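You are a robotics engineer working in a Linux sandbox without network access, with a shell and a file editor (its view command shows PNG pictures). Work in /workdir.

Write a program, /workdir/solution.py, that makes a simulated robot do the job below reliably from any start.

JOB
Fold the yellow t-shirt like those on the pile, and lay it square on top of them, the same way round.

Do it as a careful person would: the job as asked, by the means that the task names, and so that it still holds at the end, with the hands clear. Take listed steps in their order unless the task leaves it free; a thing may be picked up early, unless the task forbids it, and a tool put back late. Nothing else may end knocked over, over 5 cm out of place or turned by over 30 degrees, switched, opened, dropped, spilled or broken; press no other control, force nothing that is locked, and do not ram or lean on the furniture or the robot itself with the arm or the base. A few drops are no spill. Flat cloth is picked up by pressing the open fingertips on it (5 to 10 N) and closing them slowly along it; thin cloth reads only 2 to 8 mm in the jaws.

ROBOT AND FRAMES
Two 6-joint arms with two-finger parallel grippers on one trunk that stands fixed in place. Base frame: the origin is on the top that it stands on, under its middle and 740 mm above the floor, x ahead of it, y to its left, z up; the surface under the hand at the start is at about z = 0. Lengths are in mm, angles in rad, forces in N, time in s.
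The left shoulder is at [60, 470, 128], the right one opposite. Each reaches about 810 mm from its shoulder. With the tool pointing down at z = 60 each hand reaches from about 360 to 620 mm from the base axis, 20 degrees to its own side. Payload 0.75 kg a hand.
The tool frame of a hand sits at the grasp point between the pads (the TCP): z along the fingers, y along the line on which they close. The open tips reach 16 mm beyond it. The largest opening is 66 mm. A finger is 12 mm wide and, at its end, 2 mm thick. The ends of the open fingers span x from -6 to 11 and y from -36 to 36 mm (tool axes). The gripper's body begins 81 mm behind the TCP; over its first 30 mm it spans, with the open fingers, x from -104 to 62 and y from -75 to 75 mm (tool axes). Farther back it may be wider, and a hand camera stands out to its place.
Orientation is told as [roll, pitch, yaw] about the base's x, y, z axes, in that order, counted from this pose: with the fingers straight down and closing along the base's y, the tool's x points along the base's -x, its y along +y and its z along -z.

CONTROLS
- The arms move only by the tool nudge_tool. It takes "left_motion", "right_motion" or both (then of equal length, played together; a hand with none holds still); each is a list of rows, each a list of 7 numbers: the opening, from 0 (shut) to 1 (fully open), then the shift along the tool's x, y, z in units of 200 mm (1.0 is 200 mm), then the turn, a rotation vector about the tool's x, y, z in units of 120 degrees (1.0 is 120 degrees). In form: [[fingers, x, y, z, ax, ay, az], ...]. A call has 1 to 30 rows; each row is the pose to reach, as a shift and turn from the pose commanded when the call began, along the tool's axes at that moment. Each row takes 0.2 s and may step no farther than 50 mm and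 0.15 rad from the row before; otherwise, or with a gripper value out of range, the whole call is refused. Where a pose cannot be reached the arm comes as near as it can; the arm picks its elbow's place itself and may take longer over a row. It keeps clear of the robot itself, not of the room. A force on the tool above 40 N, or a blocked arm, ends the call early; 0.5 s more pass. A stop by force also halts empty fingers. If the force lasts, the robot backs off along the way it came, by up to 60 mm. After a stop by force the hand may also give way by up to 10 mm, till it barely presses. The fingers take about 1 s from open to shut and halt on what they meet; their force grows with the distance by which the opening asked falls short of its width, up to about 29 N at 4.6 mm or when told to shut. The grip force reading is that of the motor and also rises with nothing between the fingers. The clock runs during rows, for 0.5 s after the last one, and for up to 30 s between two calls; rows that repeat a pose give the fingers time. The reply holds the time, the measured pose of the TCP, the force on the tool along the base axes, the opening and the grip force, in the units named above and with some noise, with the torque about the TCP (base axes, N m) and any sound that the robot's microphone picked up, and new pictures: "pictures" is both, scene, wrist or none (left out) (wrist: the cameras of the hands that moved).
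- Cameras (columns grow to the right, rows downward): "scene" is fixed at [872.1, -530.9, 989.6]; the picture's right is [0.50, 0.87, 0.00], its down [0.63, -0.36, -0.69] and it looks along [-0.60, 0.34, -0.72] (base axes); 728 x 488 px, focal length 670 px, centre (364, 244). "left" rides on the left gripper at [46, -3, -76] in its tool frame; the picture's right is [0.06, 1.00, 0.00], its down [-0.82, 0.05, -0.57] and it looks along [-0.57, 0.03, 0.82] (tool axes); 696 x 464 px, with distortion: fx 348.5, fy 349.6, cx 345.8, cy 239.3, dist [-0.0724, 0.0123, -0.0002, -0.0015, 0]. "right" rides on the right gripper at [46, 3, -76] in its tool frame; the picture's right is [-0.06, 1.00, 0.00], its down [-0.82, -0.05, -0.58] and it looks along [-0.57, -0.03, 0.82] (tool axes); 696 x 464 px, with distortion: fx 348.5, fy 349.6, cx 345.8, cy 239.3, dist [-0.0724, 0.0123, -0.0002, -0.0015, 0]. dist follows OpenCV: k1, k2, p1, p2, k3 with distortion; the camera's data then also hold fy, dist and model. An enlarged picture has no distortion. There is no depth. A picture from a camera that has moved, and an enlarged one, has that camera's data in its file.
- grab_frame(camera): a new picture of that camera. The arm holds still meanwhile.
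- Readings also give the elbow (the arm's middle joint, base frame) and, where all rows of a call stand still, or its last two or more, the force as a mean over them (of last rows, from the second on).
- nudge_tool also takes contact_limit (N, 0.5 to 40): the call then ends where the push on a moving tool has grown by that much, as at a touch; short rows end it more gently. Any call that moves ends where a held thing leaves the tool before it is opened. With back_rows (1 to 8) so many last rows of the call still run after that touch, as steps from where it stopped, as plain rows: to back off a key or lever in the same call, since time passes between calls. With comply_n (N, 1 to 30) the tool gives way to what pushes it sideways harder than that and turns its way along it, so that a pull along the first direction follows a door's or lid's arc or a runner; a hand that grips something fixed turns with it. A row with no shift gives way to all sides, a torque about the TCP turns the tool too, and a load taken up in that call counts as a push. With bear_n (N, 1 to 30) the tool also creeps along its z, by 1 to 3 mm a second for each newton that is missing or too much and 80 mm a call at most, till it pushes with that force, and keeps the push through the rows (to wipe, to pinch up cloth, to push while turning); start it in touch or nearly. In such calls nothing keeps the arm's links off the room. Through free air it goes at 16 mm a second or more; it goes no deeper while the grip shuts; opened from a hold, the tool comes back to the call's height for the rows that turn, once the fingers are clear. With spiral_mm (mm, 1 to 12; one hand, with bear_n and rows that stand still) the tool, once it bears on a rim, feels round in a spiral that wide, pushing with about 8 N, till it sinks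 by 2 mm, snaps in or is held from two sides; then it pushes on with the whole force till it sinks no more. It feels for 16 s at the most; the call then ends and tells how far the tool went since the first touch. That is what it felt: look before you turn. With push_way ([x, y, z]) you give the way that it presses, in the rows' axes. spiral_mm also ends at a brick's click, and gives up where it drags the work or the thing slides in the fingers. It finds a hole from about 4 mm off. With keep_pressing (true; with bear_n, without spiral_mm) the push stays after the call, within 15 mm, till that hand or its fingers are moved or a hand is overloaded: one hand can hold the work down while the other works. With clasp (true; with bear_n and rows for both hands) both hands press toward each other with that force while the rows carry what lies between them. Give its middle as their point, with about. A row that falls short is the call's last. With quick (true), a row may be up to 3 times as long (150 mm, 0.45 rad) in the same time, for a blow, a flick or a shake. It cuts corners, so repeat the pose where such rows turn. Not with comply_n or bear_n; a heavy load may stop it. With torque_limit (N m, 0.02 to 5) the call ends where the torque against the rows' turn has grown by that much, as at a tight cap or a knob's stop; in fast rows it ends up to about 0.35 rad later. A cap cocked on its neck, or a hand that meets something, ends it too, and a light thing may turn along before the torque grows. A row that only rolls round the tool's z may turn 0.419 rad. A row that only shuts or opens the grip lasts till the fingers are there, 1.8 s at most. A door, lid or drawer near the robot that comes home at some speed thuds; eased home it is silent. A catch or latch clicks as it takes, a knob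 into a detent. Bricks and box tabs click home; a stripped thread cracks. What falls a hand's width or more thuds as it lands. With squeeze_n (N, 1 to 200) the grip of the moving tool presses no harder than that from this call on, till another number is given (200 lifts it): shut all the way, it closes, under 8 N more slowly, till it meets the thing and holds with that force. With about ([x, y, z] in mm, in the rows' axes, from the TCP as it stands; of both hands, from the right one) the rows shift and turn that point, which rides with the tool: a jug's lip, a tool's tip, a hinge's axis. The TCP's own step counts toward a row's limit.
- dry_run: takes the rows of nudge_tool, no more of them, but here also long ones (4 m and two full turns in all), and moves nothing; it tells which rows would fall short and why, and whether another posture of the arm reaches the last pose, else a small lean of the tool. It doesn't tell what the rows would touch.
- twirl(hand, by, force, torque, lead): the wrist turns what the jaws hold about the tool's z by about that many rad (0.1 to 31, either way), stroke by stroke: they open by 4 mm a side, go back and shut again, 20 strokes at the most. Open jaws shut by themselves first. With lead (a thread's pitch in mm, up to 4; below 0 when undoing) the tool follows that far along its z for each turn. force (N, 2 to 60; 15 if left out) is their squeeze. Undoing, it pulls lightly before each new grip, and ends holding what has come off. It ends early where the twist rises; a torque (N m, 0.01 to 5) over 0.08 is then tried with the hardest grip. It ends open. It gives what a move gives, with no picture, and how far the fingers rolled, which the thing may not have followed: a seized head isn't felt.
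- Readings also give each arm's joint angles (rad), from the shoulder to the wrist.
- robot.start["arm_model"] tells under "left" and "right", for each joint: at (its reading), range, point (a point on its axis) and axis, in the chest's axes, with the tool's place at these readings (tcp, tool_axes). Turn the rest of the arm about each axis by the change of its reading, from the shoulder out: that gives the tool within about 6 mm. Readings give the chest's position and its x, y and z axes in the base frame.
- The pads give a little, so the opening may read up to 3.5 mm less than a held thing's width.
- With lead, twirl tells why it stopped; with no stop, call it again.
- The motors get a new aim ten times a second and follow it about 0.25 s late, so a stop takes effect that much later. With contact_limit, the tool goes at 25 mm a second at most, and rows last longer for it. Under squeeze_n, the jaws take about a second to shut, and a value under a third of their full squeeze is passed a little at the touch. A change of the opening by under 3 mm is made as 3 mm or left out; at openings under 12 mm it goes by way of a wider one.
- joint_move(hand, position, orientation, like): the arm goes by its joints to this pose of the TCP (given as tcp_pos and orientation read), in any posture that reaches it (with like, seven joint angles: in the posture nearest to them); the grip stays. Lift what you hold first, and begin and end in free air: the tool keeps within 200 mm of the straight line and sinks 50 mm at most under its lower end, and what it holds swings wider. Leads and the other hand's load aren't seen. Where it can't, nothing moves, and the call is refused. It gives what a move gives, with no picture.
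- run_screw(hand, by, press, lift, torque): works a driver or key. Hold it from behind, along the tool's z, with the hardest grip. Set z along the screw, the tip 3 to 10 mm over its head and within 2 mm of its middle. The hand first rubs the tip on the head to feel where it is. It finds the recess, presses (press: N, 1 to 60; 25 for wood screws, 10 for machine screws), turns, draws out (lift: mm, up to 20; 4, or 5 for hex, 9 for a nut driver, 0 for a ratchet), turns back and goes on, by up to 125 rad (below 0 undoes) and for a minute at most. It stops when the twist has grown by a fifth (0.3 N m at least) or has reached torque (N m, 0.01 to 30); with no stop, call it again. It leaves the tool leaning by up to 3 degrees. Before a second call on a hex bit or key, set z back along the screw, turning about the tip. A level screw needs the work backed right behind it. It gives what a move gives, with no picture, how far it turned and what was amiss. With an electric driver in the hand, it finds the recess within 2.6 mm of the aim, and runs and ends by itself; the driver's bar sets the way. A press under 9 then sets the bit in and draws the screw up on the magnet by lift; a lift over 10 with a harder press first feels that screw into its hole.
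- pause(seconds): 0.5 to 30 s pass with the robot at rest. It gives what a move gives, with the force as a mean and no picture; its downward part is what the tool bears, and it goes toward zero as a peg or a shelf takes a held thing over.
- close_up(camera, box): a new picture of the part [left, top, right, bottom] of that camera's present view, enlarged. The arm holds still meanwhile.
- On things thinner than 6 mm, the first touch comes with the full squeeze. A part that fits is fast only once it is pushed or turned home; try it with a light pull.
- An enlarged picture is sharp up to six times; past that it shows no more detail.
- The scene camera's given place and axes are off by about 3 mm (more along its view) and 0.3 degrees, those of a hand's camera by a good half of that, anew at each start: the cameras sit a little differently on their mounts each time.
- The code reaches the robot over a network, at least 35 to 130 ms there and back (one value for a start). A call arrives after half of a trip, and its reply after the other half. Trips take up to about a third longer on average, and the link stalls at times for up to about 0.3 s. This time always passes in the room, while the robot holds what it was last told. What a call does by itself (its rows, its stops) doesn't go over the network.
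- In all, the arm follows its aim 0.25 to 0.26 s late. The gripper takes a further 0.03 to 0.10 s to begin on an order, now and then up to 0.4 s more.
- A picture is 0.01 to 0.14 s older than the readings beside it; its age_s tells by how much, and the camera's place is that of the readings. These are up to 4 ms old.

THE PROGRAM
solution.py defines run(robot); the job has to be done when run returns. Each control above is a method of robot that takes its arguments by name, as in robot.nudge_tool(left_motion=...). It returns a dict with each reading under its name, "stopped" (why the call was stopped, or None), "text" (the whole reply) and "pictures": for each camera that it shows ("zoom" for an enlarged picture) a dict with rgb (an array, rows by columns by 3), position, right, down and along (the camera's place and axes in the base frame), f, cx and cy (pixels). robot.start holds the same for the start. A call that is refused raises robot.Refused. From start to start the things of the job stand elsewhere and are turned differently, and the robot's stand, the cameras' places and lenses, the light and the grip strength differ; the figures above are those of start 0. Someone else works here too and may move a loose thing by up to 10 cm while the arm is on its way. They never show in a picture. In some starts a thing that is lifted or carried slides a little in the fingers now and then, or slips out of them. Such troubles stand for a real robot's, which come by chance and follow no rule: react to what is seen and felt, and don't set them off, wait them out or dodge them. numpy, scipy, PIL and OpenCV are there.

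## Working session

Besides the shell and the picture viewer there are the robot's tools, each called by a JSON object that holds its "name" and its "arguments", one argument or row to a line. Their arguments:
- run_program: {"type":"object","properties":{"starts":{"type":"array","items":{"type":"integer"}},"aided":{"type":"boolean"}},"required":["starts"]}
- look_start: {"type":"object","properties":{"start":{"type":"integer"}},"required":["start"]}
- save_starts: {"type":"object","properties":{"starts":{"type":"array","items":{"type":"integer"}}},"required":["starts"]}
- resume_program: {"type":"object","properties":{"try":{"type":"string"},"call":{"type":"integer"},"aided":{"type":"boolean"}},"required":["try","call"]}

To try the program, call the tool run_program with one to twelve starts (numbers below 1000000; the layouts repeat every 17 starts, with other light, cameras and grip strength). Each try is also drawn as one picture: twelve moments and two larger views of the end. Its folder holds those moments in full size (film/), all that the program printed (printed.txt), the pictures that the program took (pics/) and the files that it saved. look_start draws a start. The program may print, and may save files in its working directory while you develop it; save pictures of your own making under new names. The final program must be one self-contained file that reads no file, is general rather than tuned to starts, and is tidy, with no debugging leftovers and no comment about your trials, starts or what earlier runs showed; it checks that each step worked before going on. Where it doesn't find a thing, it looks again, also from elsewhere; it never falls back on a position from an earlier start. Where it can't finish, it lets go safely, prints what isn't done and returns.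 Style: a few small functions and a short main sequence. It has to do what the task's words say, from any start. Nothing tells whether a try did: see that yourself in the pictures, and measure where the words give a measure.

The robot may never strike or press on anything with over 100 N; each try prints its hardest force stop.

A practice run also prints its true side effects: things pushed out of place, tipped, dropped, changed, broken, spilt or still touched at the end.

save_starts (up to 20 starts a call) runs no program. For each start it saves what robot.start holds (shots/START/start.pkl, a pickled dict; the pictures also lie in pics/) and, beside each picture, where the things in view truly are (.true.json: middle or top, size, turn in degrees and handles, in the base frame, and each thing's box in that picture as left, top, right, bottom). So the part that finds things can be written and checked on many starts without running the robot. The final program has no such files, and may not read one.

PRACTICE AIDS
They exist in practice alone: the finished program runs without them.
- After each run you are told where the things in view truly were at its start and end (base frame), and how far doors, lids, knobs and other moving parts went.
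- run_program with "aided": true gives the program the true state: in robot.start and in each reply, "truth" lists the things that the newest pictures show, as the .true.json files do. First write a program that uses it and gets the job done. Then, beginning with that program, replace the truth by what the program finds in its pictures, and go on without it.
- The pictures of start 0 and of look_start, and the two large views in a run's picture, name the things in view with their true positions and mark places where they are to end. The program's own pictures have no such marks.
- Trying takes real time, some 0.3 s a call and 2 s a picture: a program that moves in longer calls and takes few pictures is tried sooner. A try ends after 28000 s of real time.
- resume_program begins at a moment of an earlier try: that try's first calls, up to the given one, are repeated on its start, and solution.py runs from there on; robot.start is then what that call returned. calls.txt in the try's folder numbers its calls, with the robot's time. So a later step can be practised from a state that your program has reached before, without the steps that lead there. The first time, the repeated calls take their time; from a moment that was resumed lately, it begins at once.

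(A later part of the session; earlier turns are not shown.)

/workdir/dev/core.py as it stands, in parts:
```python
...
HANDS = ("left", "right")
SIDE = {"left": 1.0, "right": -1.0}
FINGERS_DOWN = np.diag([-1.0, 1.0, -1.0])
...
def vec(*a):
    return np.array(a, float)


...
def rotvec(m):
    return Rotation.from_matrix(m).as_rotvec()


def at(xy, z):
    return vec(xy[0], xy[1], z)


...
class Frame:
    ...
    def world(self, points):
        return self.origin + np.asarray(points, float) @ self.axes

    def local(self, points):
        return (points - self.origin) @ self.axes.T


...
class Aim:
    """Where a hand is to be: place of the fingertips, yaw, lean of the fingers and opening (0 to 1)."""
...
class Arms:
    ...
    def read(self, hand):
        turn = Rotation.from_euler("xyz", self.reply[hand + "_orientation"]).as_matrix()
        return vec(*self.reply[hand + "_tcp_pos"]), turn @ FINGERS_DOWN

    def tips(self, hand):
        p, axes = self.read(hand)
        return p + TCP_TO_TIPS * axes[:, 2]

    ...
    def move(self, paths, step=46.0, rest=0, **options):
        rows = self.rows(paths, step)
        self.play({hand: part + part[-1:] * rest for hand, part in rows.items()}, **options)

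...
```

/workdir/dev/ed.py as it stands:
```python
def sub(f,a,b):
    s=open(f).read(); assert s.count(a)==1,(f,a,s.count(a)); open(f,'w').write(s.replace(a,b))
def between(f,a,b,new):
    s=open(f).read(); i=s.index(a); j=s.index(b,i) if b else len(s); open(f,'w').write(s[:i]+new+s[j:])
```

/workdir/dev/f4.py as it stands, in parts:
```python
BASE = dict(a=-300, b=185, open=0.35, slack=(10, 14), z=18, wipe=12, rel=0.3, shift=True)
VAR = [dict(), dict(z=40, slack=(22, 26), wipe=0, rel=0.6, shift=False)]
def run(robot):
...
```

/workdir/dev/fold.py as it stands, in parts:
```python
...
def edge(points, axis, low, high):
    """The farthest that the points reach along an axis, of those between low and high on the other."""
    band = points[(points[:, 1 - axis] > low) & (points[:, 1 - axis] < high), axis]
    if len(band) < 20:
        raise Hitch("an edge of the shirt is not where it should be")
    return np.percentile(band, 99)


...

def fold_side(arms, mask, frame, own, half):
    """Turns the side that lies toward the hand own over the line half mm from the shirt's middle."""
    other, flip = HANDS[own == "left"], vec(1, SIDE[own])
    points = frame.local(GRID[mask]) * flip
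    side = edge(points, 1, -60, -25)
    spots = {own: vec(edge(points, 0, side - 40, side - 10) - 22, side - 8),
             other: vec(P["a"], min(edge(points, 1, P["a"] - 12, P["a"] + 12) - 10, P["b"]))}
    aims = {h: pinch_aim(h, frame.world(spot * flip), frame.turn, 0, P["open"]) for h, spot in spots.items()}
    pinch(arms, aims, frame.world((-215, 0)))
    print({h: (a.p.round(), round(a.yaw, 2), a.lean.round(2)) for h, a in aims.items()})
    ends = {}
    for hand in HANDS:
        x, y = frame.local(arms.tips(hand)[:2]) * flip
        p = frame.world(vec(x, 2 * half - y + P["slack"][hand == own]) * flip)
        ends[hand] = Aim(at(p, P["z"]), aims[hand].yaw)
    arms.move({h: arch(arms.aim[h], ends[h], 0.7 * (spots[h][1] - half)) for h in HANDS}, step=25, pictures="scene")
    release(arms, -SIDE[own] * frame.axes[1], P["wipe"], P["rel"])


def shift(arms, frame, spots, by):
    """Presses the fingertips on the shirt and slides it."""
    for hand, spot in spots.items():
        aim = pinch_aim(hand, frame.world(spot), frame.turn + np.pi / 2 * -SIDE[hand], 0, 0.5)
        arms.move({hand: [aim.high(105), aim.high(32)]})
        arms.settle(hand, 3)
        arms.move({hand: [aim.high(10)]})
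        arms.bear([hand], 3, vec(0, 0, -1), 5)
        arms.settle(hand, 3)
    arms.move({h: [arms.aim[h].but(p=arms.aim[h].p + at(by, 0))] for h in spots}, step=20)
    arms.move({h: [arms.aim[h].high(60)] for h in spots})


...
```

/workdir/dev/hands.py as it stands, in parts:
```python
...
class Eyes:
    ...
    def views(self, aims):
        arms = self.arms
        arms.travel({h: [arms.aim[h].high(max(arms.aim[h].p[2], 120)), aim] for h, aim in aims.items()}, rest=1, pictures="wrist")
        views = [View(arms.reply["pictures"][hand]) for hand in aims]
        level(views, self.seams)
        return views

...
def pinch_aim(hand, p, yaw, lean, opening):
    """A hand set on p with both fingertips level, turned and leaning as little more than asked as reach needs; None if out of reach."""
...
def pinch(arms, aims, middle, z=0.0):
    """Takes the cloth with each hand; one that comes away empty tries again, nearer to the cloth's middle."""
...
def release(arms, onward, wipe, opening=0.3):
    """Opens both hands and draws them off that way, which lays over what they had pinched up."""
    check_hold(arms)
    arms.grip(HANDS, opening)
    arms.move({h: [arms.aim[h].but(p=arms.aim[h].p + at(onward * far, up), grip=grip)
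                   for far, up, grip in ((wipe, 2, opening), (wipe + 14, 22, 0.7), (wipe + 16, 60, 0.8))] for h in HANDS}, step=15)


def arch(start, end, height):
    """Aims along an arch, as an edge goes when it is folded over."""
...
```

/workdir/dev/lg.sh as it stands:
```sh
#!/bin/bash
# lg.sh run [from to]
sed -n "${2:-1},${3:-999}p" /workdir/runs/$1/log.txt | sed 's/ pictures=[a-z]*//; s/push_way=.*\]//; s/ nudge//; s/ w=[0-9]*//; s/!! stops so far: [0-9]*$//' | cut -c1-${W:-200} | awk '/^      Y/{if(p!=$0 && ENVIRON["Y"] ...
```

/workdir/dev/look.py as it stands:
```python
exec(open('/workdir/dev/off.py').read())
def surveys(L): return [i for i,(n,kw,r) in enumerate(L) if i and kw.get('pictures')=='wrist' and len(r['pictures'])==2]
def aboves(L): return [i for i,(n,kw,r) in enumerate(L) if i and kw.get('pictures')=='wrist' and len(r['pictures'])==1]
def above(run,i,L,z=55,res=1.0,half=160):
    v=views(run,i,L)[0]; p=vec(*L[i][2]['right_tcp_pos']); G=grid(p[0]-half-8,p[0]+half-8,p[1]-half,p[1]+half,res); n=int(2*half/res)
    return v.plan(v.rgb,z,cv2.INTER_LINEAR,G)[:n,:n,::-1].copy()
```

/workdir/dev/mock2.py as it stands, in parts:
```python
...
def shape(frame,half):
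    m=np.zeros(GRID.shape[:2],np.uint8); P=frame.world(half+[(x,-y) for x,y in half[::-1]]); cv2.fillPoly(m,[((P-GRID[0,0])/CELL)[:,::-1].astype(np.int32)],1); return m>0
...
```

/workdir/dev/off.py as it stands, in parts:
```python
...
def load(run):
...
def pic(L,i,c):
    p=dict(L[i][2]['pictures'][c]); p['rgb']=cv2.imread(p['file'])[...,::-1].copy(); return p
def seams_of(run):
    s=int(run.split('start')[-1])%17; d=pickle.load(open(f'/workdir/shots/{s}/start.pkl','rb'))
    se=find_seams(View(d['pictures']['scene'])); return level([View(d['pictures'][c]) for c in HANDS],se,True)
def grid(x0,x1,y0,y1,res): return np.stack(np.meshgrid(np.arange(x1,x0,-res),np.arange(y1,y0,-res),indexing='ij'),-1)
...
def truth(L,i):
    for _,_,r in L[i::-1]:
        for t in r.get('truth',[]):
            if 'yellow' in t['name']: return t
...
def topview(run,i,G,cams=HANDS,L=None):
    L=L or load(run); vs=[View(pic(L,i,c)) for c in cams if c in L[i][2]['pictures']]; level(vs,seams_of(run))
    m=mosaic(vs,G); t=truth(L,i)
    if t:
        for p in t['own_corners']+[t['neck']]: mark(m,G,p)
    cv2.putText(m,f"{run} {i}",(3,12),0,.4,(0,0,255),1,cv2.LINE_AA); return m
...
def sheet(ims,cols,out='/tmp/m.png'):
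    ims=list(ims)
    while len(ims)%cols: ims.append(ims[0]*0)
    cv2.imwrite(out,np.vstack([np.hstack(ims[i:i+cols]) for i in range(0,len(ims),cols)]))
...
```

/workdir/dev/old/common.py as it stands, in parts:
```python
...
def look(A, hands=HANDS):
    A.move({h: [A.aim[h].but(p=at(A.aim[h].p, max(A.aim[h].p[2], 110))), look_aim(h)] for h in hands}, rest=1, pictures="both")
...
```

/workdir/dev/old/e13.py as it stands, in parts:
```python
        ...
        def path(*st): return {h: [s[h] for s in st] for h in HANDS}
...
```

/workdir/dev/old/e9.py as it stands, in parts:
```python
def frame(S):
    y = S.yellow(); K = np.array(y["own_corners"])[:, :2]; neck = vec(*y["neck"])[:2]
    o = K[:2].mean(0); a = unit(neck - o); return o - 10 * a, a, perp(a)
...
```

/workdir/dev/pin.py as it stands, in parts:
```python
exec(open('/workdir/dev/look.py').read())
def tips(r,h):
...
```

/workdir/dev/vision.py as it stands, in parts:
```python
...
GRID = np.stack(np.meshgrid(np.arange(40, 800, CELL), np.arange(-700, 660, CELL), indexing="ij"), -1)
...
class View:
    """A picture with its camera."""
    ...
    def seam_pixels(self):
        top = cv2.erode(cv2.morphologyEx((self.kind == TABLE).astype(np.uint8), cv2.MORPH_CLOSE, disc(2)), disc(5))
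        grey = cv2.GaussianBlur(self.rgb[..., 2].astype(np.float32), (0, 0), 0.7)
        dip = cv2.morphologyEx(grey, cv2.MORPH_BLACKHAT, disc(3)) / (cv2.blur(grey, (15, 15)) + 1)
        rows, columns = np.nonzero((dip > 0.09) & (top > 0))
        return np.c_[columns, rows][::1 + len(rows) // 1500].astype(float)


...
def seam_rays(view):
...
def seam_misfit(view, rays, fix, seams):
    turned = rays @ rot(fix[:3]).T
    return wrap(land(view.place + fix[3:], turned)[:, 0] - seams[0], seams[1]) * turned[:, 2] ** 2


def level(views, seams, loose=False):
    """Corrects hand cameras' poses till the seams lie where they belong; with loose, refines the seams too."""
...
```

{"name": "resume_program", "arguments": {
  "try": "024_start9",
  "call": 31,
  "aided": true
}}

```text
start 9: the program ran to its end; ended at 171 s after 28 calls; force stops 0; side effects: none; picture: runs/027_start9/film.png
truly, at the start (base frame, mm): yellow t-shirt middle [260.0, 65.0, 22.0], its own corners (two of the hem, then the upper outer ends) [[217.0, 30.0, 3.0], [263.0, 72.0, 2.0], [308.0, 14.0, 1.0], [189.0, 166.0, 2.0]], the middle of its top edge [296.0, 111.0, 2.0], 22% lying open; folded green t-shirt middle [321.0, -335.0, 31.0], turned -89.0 degrees; folded white t-shirt middle [320.0, -343.0, 10.0], turned -91.0 degrees
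truly, at the end (base frame, mm): yellow t-shirt middle [367.0, -50.0, 10.0], its own corners (two of the hem, then the upper outer ends) [[604.0, -9.0, 9.0], [580.0, -78.0, 16.0], [280.0, -95.0, 19.0], [288.0, 15.0, 37.0]], the middle of its top edge [164.0, -28.0, 2.0], 49% lying open; folded green t-shirt middle [321.0, -335.0, 31.0], turned -89.0 degrees; folded white t-shirt middle [320.0, -343.0, 10.0], turned -91.0 degrees
```

{"name": "resume_program", "arguments": {
  "try": "024_start9",
  "call": 31,
  "aided": true
}}

```text
start 9: the program ran to its end; ended at 149 s after 19 calls; force stops 0; side effects: none; picture: runs/028_start9/film.png
truly, at the start (base frame, mm): yellow t-shirt middle [260.0, 65.0, 22.0], its own corners (two of the hem, then the upper outer ends) [[217.0, 30.0, 3.0], [263.0, 72.0, 2.0], [308.0, 14.0, 1.0], [189.0, 166.0, 2.0]], the middle of its top edge [296.0, 111.0, 2.0], 22% lying open; folded green t-shirt middle [321.0, -335.0, 31.0], turned -89.0 degrees; folded white t-shirt middle [320.0, -343.0, 10.0], turned -91.0 degrees
truly, at the end (base frame, mm): yellow t-shirt middle [376.0, 39.0, 10.0], its own corners (two of the hem, then the upper outer ends) [[601.0, 92.0, 10.0], [596.0, 18.0, 7.0], [289.0, 5.0, 23.0], [292.0, 54.0, 21.0]], the middle of its top edge [174.0, 43.0, 2.0], 52% lying open; folded green t-shirt middle [321.0, -335.0, 31.0], turned -89.0 degrees; folded white t-shirt middle [320.0, -343.0, 10.0], turned -91.0 degrees
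```

```bash
cd /workdir/dev; cat > sv.py <<'E'
"""sv.py run[:from] ... : survey top views, one row per run, with the true top height"""
exec(open('/workdir/dev/look.py').read())
B=[float(v) for v in os.environ.get('B','130,640,-210,300').split(',')]; G=grid(*B,float(os.environ.get('R',1.4))); N=int(os.environ.get('N',4)); rows=[]
for a in sys.argv[1:]:
    run,_,f=a.partition(':'); run=os.path.basename(glob.glob(f'/workdir/runs/{run}*')[0]); L=load(run); row=[]
    for i in surveys(L)[int(f or 0):][:N]:
        m=topview(run,i,G,L=L); t=truth(L,i); cv2.putText(m,f"top {t['top_z']:.0f}" if t else '',(3,26),0,.4,(0,0,0),1,cv2.LINE_AA); row.append(m)
    rows+=row+[np.zeros((*G.shape[:2],3),np.uint8)]*(N-len(row))*(not os.environ.get('C'))
sheet(rows,int(os.environ.get('C',N)))
E
rm -f /tmp/m.png; python3 sv.py 027 028
```

```text
(no output)
```

View /tmp/m.png

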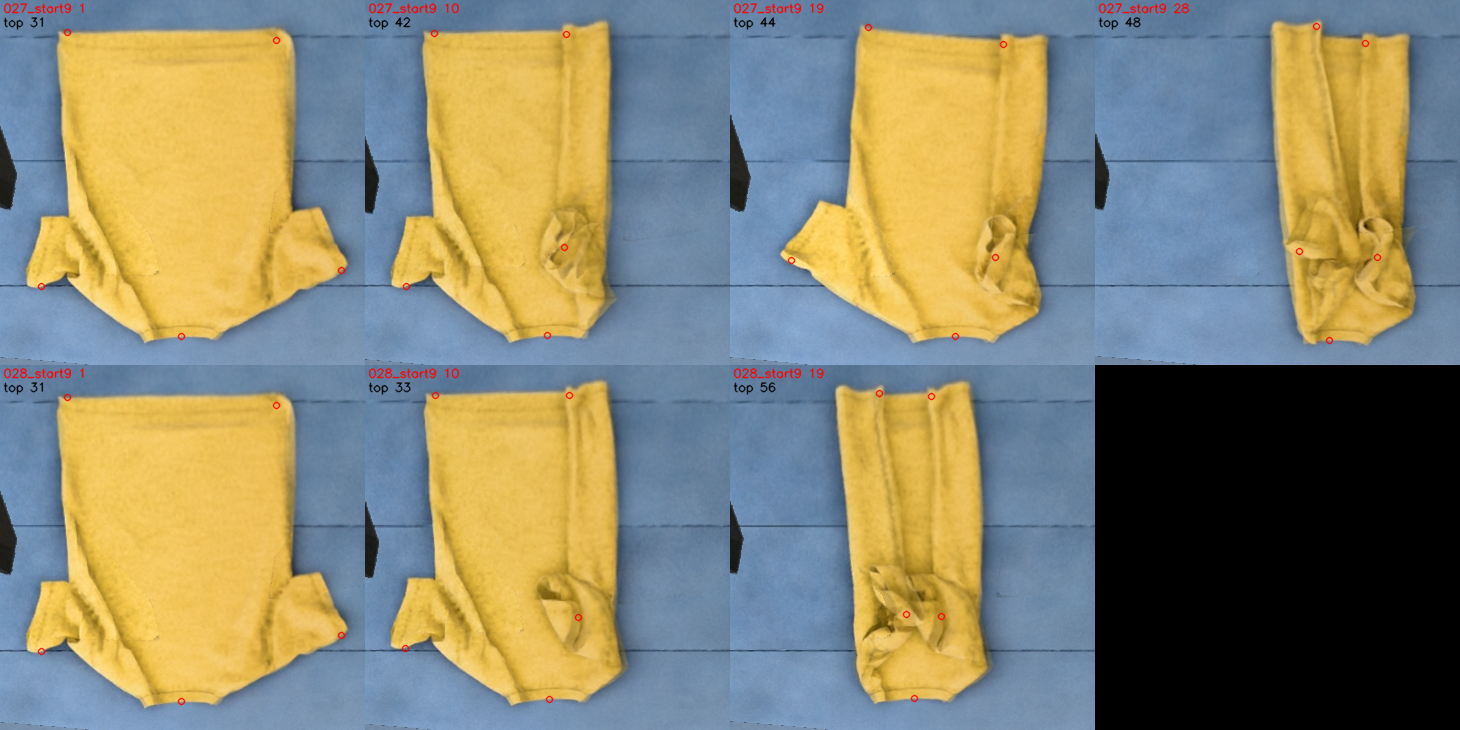

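```bash
cd /workdir/dev; for r in 011 012 014 020 021; do for d in ../runs/${r}_*; do echo -n "$d: "; grep "^      Y" $d/log.txt | sed 's/.*open/o/; s/ top /t/' | uniq | tail -22 | tr '\n' ' '; echo; done; done; cat > /tmp/a.py <<'E'
exec(open('/workdir/dev/look.py').read())
G=grid(170,670,-280,280,1.5); run='012_start9'; L=load(run); ii=[i for i in range(1,len(L)) if len(set(L[i][2].get('pictures',{}))&set(HANDS))==2 and L[i][2]['left_tcp_pos'][2]>380][-4:]
sheet([topview(run,i,G,L=L) for i in ii],4); print([(i,truth(L,i)['top_z']) for i in ii])
E
rm -f /tmp/m.png; python3 /tmp/a.py
```

```text
../runs/011_start9: o 0.87t34 o 0.88t34 o 0.88t29 o 0.14t502 o 0.15t508 o 0.15t509 o 0.15t493 o 0.81t47 o 0.83t47 o 0.85t47 
../runs/012_start9: o 0.87t34 o 0.88t34 o 0.88t33 o 0.7t33 o 0.68t34 o 0.69t34 o 0.69t35 o 0.7t34 o 0.52t43 o 0.53t43 o 0.49t48 o 0.5t50 o 0.5t48 o 0.28t57 o 0.29t57 o 0.29t56 
../runs/014_start9: o 0.29t56 o 0.28t58 o 0.27t59 o 0.26t62 o 0.15t246 o 0.2t298 o 0.22t127 o 0.23t125 o 0.27t96 o 0.26t96 
../runs/020_start9: o 0.92t28 o 0.94t27 o 0.71t29 o 0.7t29 o 0.65t31 o 0.66t42 o 0.68t41 o 0.4t47 o 0.39t46 o 0.39t43 o 0.41t43 o 0.25t51 o 0.25t47 o 0.26t45 
../runs/021_start9: o 0.88t30 o 0.87t30 o 0.72t35 o 0.72t36 o 0.72t37 o 0.72t36 o 0.73t35 o 0.64t37 o 0.64t35 o 0.62t35 o 0.63t35 o 0.64t35 o 0.54t37 o 0.54t35 o 0.53t38 o 0.54t40 o 0.55t40 o 0.54t41 o 0.28t50 o 0.28t47 o 0.29t47 o 0.3t48 
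[(1, 34.0), (9, 34.0), (17, 50.0), (26, 56.0)]
```

View /tmp/m.png

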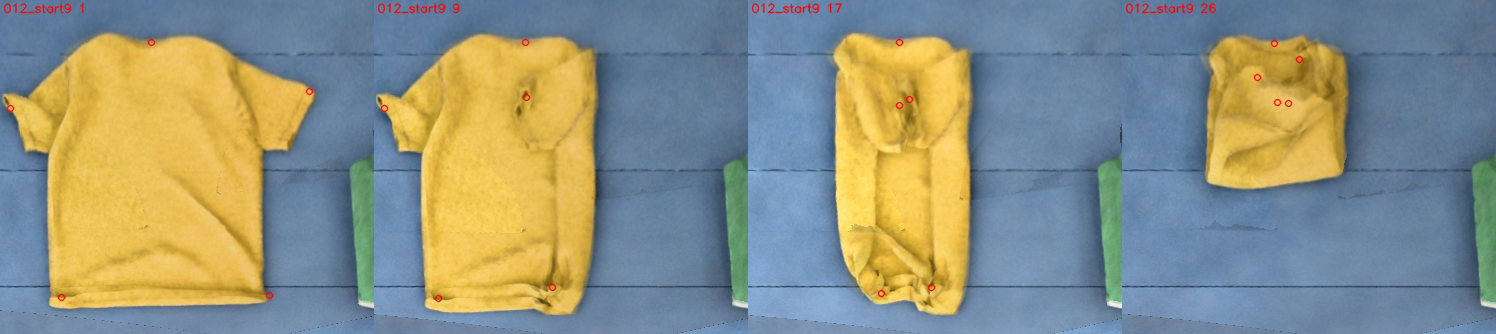

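```bash
cd /workdir/dev
python3 - <<'E'
from ed import *
between('fold.py','def fold_side(','def shift(','''def fold_side(arms, mask, frame, own, half):
    """Turns the side that lies toward the hand own over the line half mm from the shirt's middle."""
    other, flip = HANDS[own == "left"], vec(1, SIDE[own])
    points = frame.local(GRID[mask]) * flip
    side = edge(points, 1, -60, -25)
    aims = {own: pinch_aim(own, frame.world(vec(edge(points, 0, side - 40, side - 10) - 22, side - 8) * flip), frame.turn, 0, P["open"])}
    for y in np.arange(edge(points, 1, -400, -260) - P["in"], 130, -5):
        spot = vec(P["deep"] - edge(points * vec(-1, 1), 0, y - 4, y + 4), y)
        aims[other] = pinch_aim(other, frame.world(spot * flip), frame.turn + SIDE[own] * 1.0, 0, P["open"])
        if aims[other]:
            break
    pinch(arms, aims, frame.world((-215, 0)))
    print({h: (a.p.round(), round(a.yaw, 2), a.lean.round(2)) for h, a in aims.items()})
    paths = {}
    for hand in HANDS:
        x, y = frame.local(arms.tips(hand)[:2]) * flip
        end = Aim(at(frame.world(vec(x, 2 * half - y + P["slack"][hand == own]) * flip), P["z"][hand == own]), 2 * frame.turn - aims[hand].yaw)
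        paths[hand] = arch(arms.aim[hand], end, P["arch"] * (y - half))
    arms.move(paths, step=25, pictures="scene")
    release(arms, -SIDE[own] * frame.axes[1], P["wipe"], P["rel"])


''')
sub('f4.py','''BASE = dict(a=-300, b=185, open=0.35, slack=(10, 14), z=18, wipe=12, rel=0.3, shift=True)
VAR = [dict(), dict(z=40, slack=(22, 26), wipe=0, rel=0.6, shift=False)]''','''BASE = {"in": 14, **dict(deep=8, open=0.35, slack=(10, 18), z=(22, 18), arch=0.7, wipe=12, rel=0.3, shift=False)}
VAR = [dict(), dict()]''')
E
rm -rf lock; mkdir lock; ./b.sh core.py vision.py shapes.py hands.py unfold.py fold.py dbg.py variant.py f4.py
```

```text
built
```

{"name": "resume_program", "arguments": {
  "try": "024_start9",
  "call": 31,
  "aided": true
}}

```text
start 9: the program ran to its end; ended at 121 s after 12 calls; force stops 0; side effects: child tee is still touched; picture: runs/029_start9/film.png
truly, at the start (base frame, mm): yellow t-shirt middle [260.0, 65.0, 22.0], its own corners (two of the hem, then the upper outer ends) [[217.0, 30.0, 3.0], [263.0, 72.0, 2.0], [308.0, 14.0, 1.0], [189.0, 166.0, 2.0]], the middle of its top edge [296.0, 111.0, 2.0], 22% lying open; folded green t-shirt middle [321.0, -335.0, 31.0], turned -89.0 degrees; folded white t-shirt middle [320.0, -343.0, 10.0], turned -91.0 degrees
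truly, at the end (base frame, mm): yellow t-shirt middle [374.0, 41.0, 5.0], its own corners (two of the hem, then the upper outer ends) [[598.0, 204.0, 2.0], [598.0, -92.0, 15.0], [259.0, -182.0, 4.0], [242.0, 243.0, 5.0]], the middle of its top edge [173.0, 43.0, 2.0], 92% lying open; folded green t-shirt middle [321.0, -335.0, 31.0], turned -89.0 degrees; folded white t-shirt middle [320.0, -343.0, 10.0], turned -91.0 degrees
```

{"name": "resume_program", "arguments": {
  "try": "024_start13",
  "call": 35,
  "aided": true
}}

```text
start 13: the program ran to its end; ended at 150 s after 19 calls; force stops 0; side effects: none; picture: runs/030_start13/film.png
truly, at the start (base frame, mm): yellow t-shirt middle [367.0, -168.0, 22.0], its own corners (two of the hem, then the upper outer ends) [[326.0, -206.0, 3.0], [369.0, -161.0, 2.0], [417.0, -217.0, 1.0], [289.0, -73.0, 2.0]], the middle of its top edge [399.0, -121.0, 2.0], 21% lying open; folded green t-shirt middle [321.0, -485.0, 31.0], turned -89.0 degrees; wicker basket middle [590.0, 380.0, 35.0], turned -6.0 degrees
truly, at the end (base frame, mm): yellow t-shirt middle [375.0, 31.0, 10.0], its own corners (two of the hem, then the upper outer ends) [[575.0, 125.0, 17.0], [587.0, -2.0, 27.0], [302.0, 12.0, 19.0], [288.0, 33.0, 36.0]], the middle of its top edge [184.0, 22.0, 2.0], 47% lying open
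```

```bash
cd /workdir/dev; grep -h "^##" ../runs/029*/log.txt ../runs/030*/log.txt | cut -c1-220; rm -f /tmp/m.png; N=3 R=1.1 python3 sv.py 029 030
```

```text
## {'in': 14, 'deep': 8, 'open': 0.35, 'slack': (10, 18), 'z': (22, 18), 'arch': 0.7, 'wipe': 12, 'rel': 0.3, 'shift': False}
## [592.12616834  53.96713199] 0.03721900888822881
## miss left
## miss left
## miss left
## END a pinch missed the cloth
## {'in': 14, 'deep': 8, 'open': 0.35, 'slack': (10, 18), 'z': (22, 18), 'arch': 0.7, 'wipe': 12, 'rel': 0.3, 'shift': False}
## [600.18495106  45.62115652] 0.030175646833283585
## {'right': (array([ 580., -101.,    0.]), np.float64(0.03), array([0.3 , 0.01])), 'left': (array([ 266., -155.,    0.]), np.float64(-0.97), array([ 0.23, -0.33]))}
## {'left': (array([576., 189.,   0.]), np.float64(0.03), array([0., 0.])), 'right': (array([256., 231.,   0.]), np.float64(1.33), array([0.17, 0.68]))}
```

View /tmp/m.png

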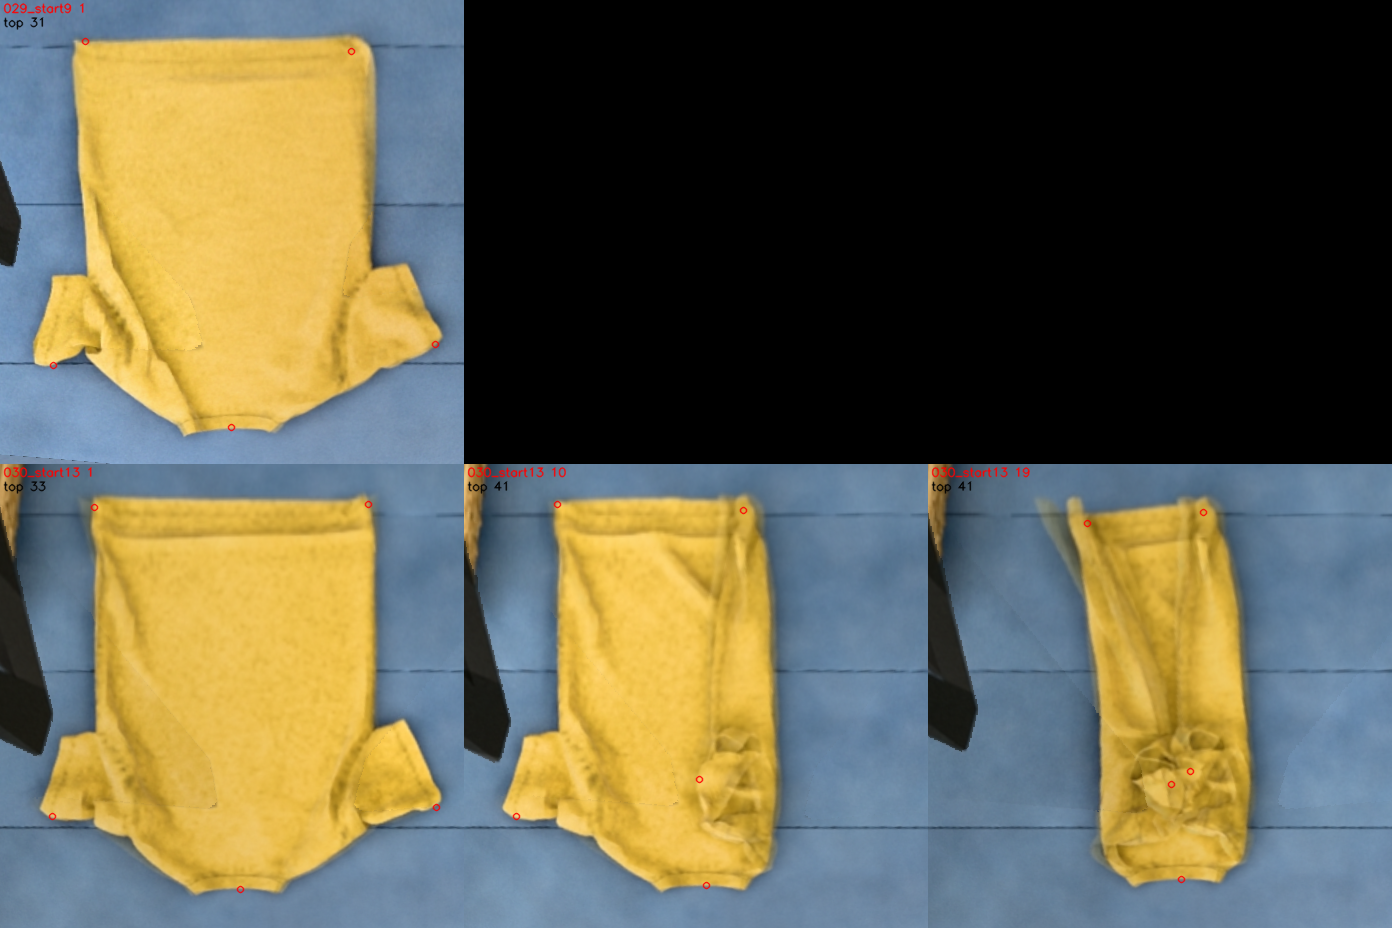

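```bash
cd /workdir/dev; Y=0 W=150 ./lg.sh 029_start9 | sed -n '5,20p'; python3 pin.py 029 | head -4; cat > /tmp/a.py <<'E'
exec(open('/workdir/dev/look.py').read())
run='030_start13'; L=load(run); se=seams_of(run); ims=[]
for i in surveys(L):
    for c in HANDS:
        v=View(pic(L,i,c)); a0=v.axes.copy(); p0=v.place.copy(); r=seam_rays(v); level([v],se)
        print(i,c,len(r),np.degrees(rotvec(v.axes@a0.T)),v.place-p0,np.mean(np.abs(seam_misfit(v,seam_rays(v),np.zeros(6),se))<2).round(2))
        if i==19:
            im=v.rgb[...,::-1].copy()
            for u,w in v.seam_pixels().astype(int): im[w,u]=(0,0,255)
            ims.append(im)
sheet(ims,2)
E
rm -f /tmp/m.png; python3 /tmp/a.py
```

```text
2 t=98.0 | l13 [254, -152, 56] F[0, -1, 2] g24.0/0 | r13 [563, -99, 52] F[1, 2, 2] g24.3/0
3 t=98.9 | r1 [566, -97, 25] F[-1, 0, 1] g24.3/0
4 t=106.2 | r9 [569, -94, 20] F[3, 3, 10] g3.3/6 bear_n=7
5 t=107.1 | l1 [252, -152, 29] F[1, -2, 3] g24.0/0
6 t=109.9 | l9 [259, -152, 16] F[0, 6, 10] g0.0/26 bear_n=7
## miss left
7 t=111.6 | l5 [247, -138, 26] F[4, -14, -1] g23.1/0
8 t=112.5 | l1 [257, -139, 34] F[-3, 10, -1] g23.1/0
9 t=115.3 | l9 [259, -143, 17] F[1, -2, 3] g0.0/26 bear_n=7
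## miss left
10 t=117.0 | l5 [260, -127, 34] F[5, -14, -1] g23.1/0
11 t=117.9 | l1 [262, -130, 37] F[-3, 9, -2] g23.1/0
12 t=120.8 | l9 [264, -134, 18] F[0, -1, 2] g0.0/26 bear_n=7
## miss left
## END a pinch missed the cloth
gap run call hand x y z F lean tilt(outer finger high) radial opening
0.0 9 6 l 262 -158 1.9 | 10 | 0.43 -0.00 0.20 0.35
0.0 9 9 l 262 -149 2.7 | 3 | 0.42 -0.01 0.19 0.35
0.0 9 12 l 267 -140 3.7 | 2 | 0.42 -0.00 0.18 0.35
1 left 928 [-2.3  1.5 -0. ] [-3.   0.  -3.2] 1.0
1 right 866 [-0.8  1.7 -1.2] [ 4.5  0.  -5. ] 0.99
10 left 1027 [-2.2  1.5  0.1] [-3.7  0.  -2.7] 0.99
10 right 968 [-0.8  1.7 -1.2] [ 4.7  0.  -4.7] 1.0
19 left 1182 [-2.2  1.4  0. ] [-4.   0.  -2.9] 1.0
19 right 1070 [-0.8  1.7 -1.2] [ 4.7  0.  -5. ] 1.0
```

View /tmp/m.png

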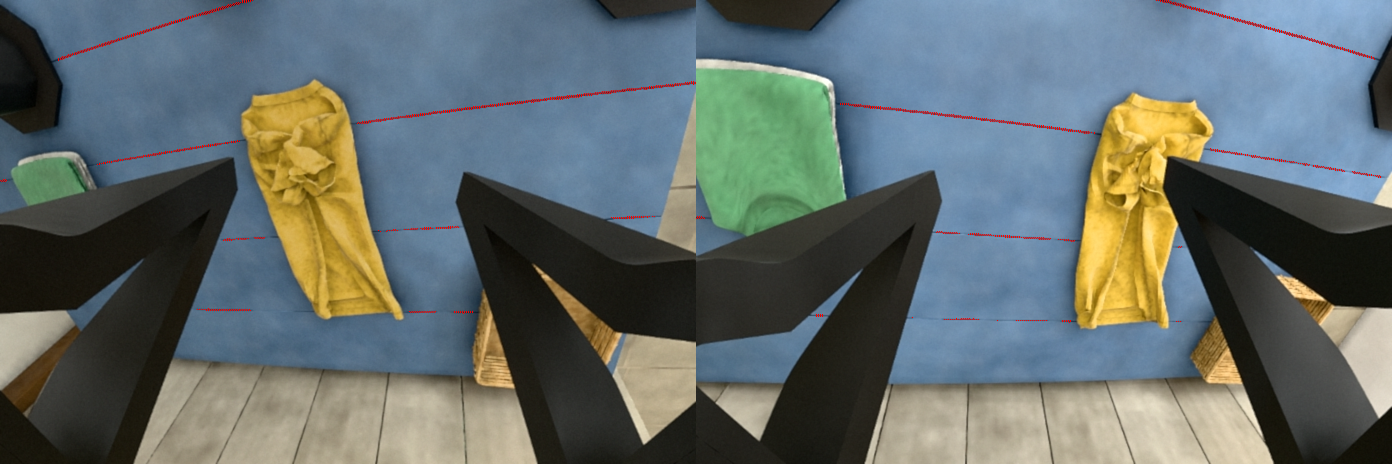

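```bash
cd /workdir/dev; cat > rows.py <<'E'
exec(open('/workdir/dev/look.py').read())
L=load(os.path.basename(glob.glob(f'/workdir/runs/{sys.argv[1]}*')[0])); h=sys.argv[2]
for i in range(int(sys.argv[3]),int(sys.argv[4])+1):
    kw=L[i][1]; m=kw.get(h+'_motion')
    if not m: continue
    r0,r=L[i-1][2],L[i][2]; ax=Rotation.from_euler('xyz',r0[h+'_orientation']).as_matrix()@FINGERS_DOWN
    print(i,len(m),'asked',ax@vec(*m[-1][1:4])*200,'went',vec(*r[h+'_tcp_pos'])-r0[h+'_tcp_pos'],'at',r[h+'_tcp_pos'],'F',r[h+'_wrist_force'],'g',r[h+'_finger_gap'],kw.get('bear_n',''),'dt %.1f'%(r['time_s']-r0['time_s']))
E
python3 rows.py 029 left 2 12;  python3 rows.py 030 left 2 9; python3 rows.py 030 right 2 9
```

```text
2 13 asked [  67.9 -354.6 -361.9] went [  67.5 -354.3 -358.2] at [253.6, -152.1, 55.8] F [0.4, -1.4, 2.4] g 24.0  dt 4.0
5 1 asked [ -1.8   1.9 -27.8] went [ -1.    0.  -23.7] at [252.3, -151.6, 28.8] F [1.2, -1.8, 2.6] g 24.0  dt 0.9
6 9 asked [0. 0. 0.] went [  6.7  -0.5 -12.4] at [259.0, -152.1, 16.4] F [-0.3, 5.9, 9.5] g 0.0 7 dt 2.8
7 5 asked [-3.2 12.8 39. ] went [-12.1  14.2   9.4] at [246.9, -137.9, 25.8] F [4.4, -14.3, -1.4] g 23.1  dt 1.7
8 1 asked [ 9.9 -2.3 -1.1] went [10.4 -1.2  7.9] at [257.3, -139.1, 33.7] F [-3.0, 10.1, -1.2] g 23.1  dt 0.9
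9 9 asked [0. 0. 0.] went [  1.8  -4.3 -16.4] at [259.1, -143.4, 17.3] F [1.4, -2.3, 3.1] g 0.0 7 dt 2.8
10 5 asked [ 3.  13.1 38.3] went [ 0.5 16.  16.2] at [259.6, -127.4, 33.5] F [4.7, -14.3, -1.4] g 23.1  dt 1.7
11 1 asked [ 3.  -3.3 -8.8] went [ 1.9 -2.4  3.7] at [261.5, -129.8, 37.2] F [-2.9, 9.3, -1.5] g 23.1  dt 0.9
12 9 asked [0. 0. 0.] went [  2.   -4.2 -18.9] at [263.5, -134.0, 18.3] F [0.5, -0.9, 2.2] g 0.0 7 dt 2.9
2 13 asked [  77.7 -353.4 -363.5] went [  78.4 -355.5 -357.9] at [263.5, -152.5, 56.1] F [0.4, -2.2, 1.5] g 24.2  dt 3.9
5 1 asked [ -0.8   2.2 -28.9] went [ -0.7   1.4 -26. ] at [262.8, -150.3, 27.6] F [0.2, -2.5, 2.3] g 24.2  dt 0.7
6 9 asked [0. 0. 0.] went [ 7.5 -1.  -8.3] at [270.3, -151.3, 19.3] F [1.7, -4.1, 9.5] g 2.2 7 dt 2.8
7 16 asked [ -2.5 185.8  20.6] went [ -7.3 187.4   9. ] at [263.0, 36.1, 28.3] F [4.6, -7.2, 0.4] g 2.2  dt 3.8
8 1 asked [0. 0. 0.] went [-0.6  0.5 -0.3] at [262.4, 36.6, 28.0] F [1.0, -2.6, -0.1] g 20.2  dt 0.9
9 6 asked [ 1.5 26.7 65.1] went [-2.5 29.  57. ] at [259.9, 65.6, 85.0] F [0.5, -0.1, -3.8] g 53.0  dt 1.8
2 13 asked [ 389.7   97.9 -363.8] went [ 386.   101.7 -359.1] at [572.3, -101.1, 50.9] F [2.2, 2.0, 2.4] g 24.4  dt 3.9
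3 1 asked [  3.3  -0.  -25.6] went [  2.7   1.1 -26.1] at [575.0, -100.0, 24.8] F [1.4, 1.5, 1.9] g 21.6  dt 0.9
4 9 asked [0. 0. 0.] went [ 1.8  2.5 -3.9] at [576.8, -97.5, 20.9] F [4.4, 5.6, 10.1] g 3.6 7 dt 7.2
7 16 asked [-3.6 77.5 18.4] went [-6.9 74.2  8.1] at [569.9, -23.3, 28.9] F [-10.1, -8.8, 1.9] g 3.2  dt 3.8
8 1 asked [0. 0. 0.] went [1.1 0.3 0.2] at [571.0, -23.0, 29.1] F [0.8, 1.5, 2.6] g 20.0  dt 0.9
9 6 asked [ 0.1 28.2 60.5] went [-0.3 23.5 34. ] at [570.7, 0.5, 63.1] F [1.7, 1.7, -3.8] g 52.8  dt 1.8
```

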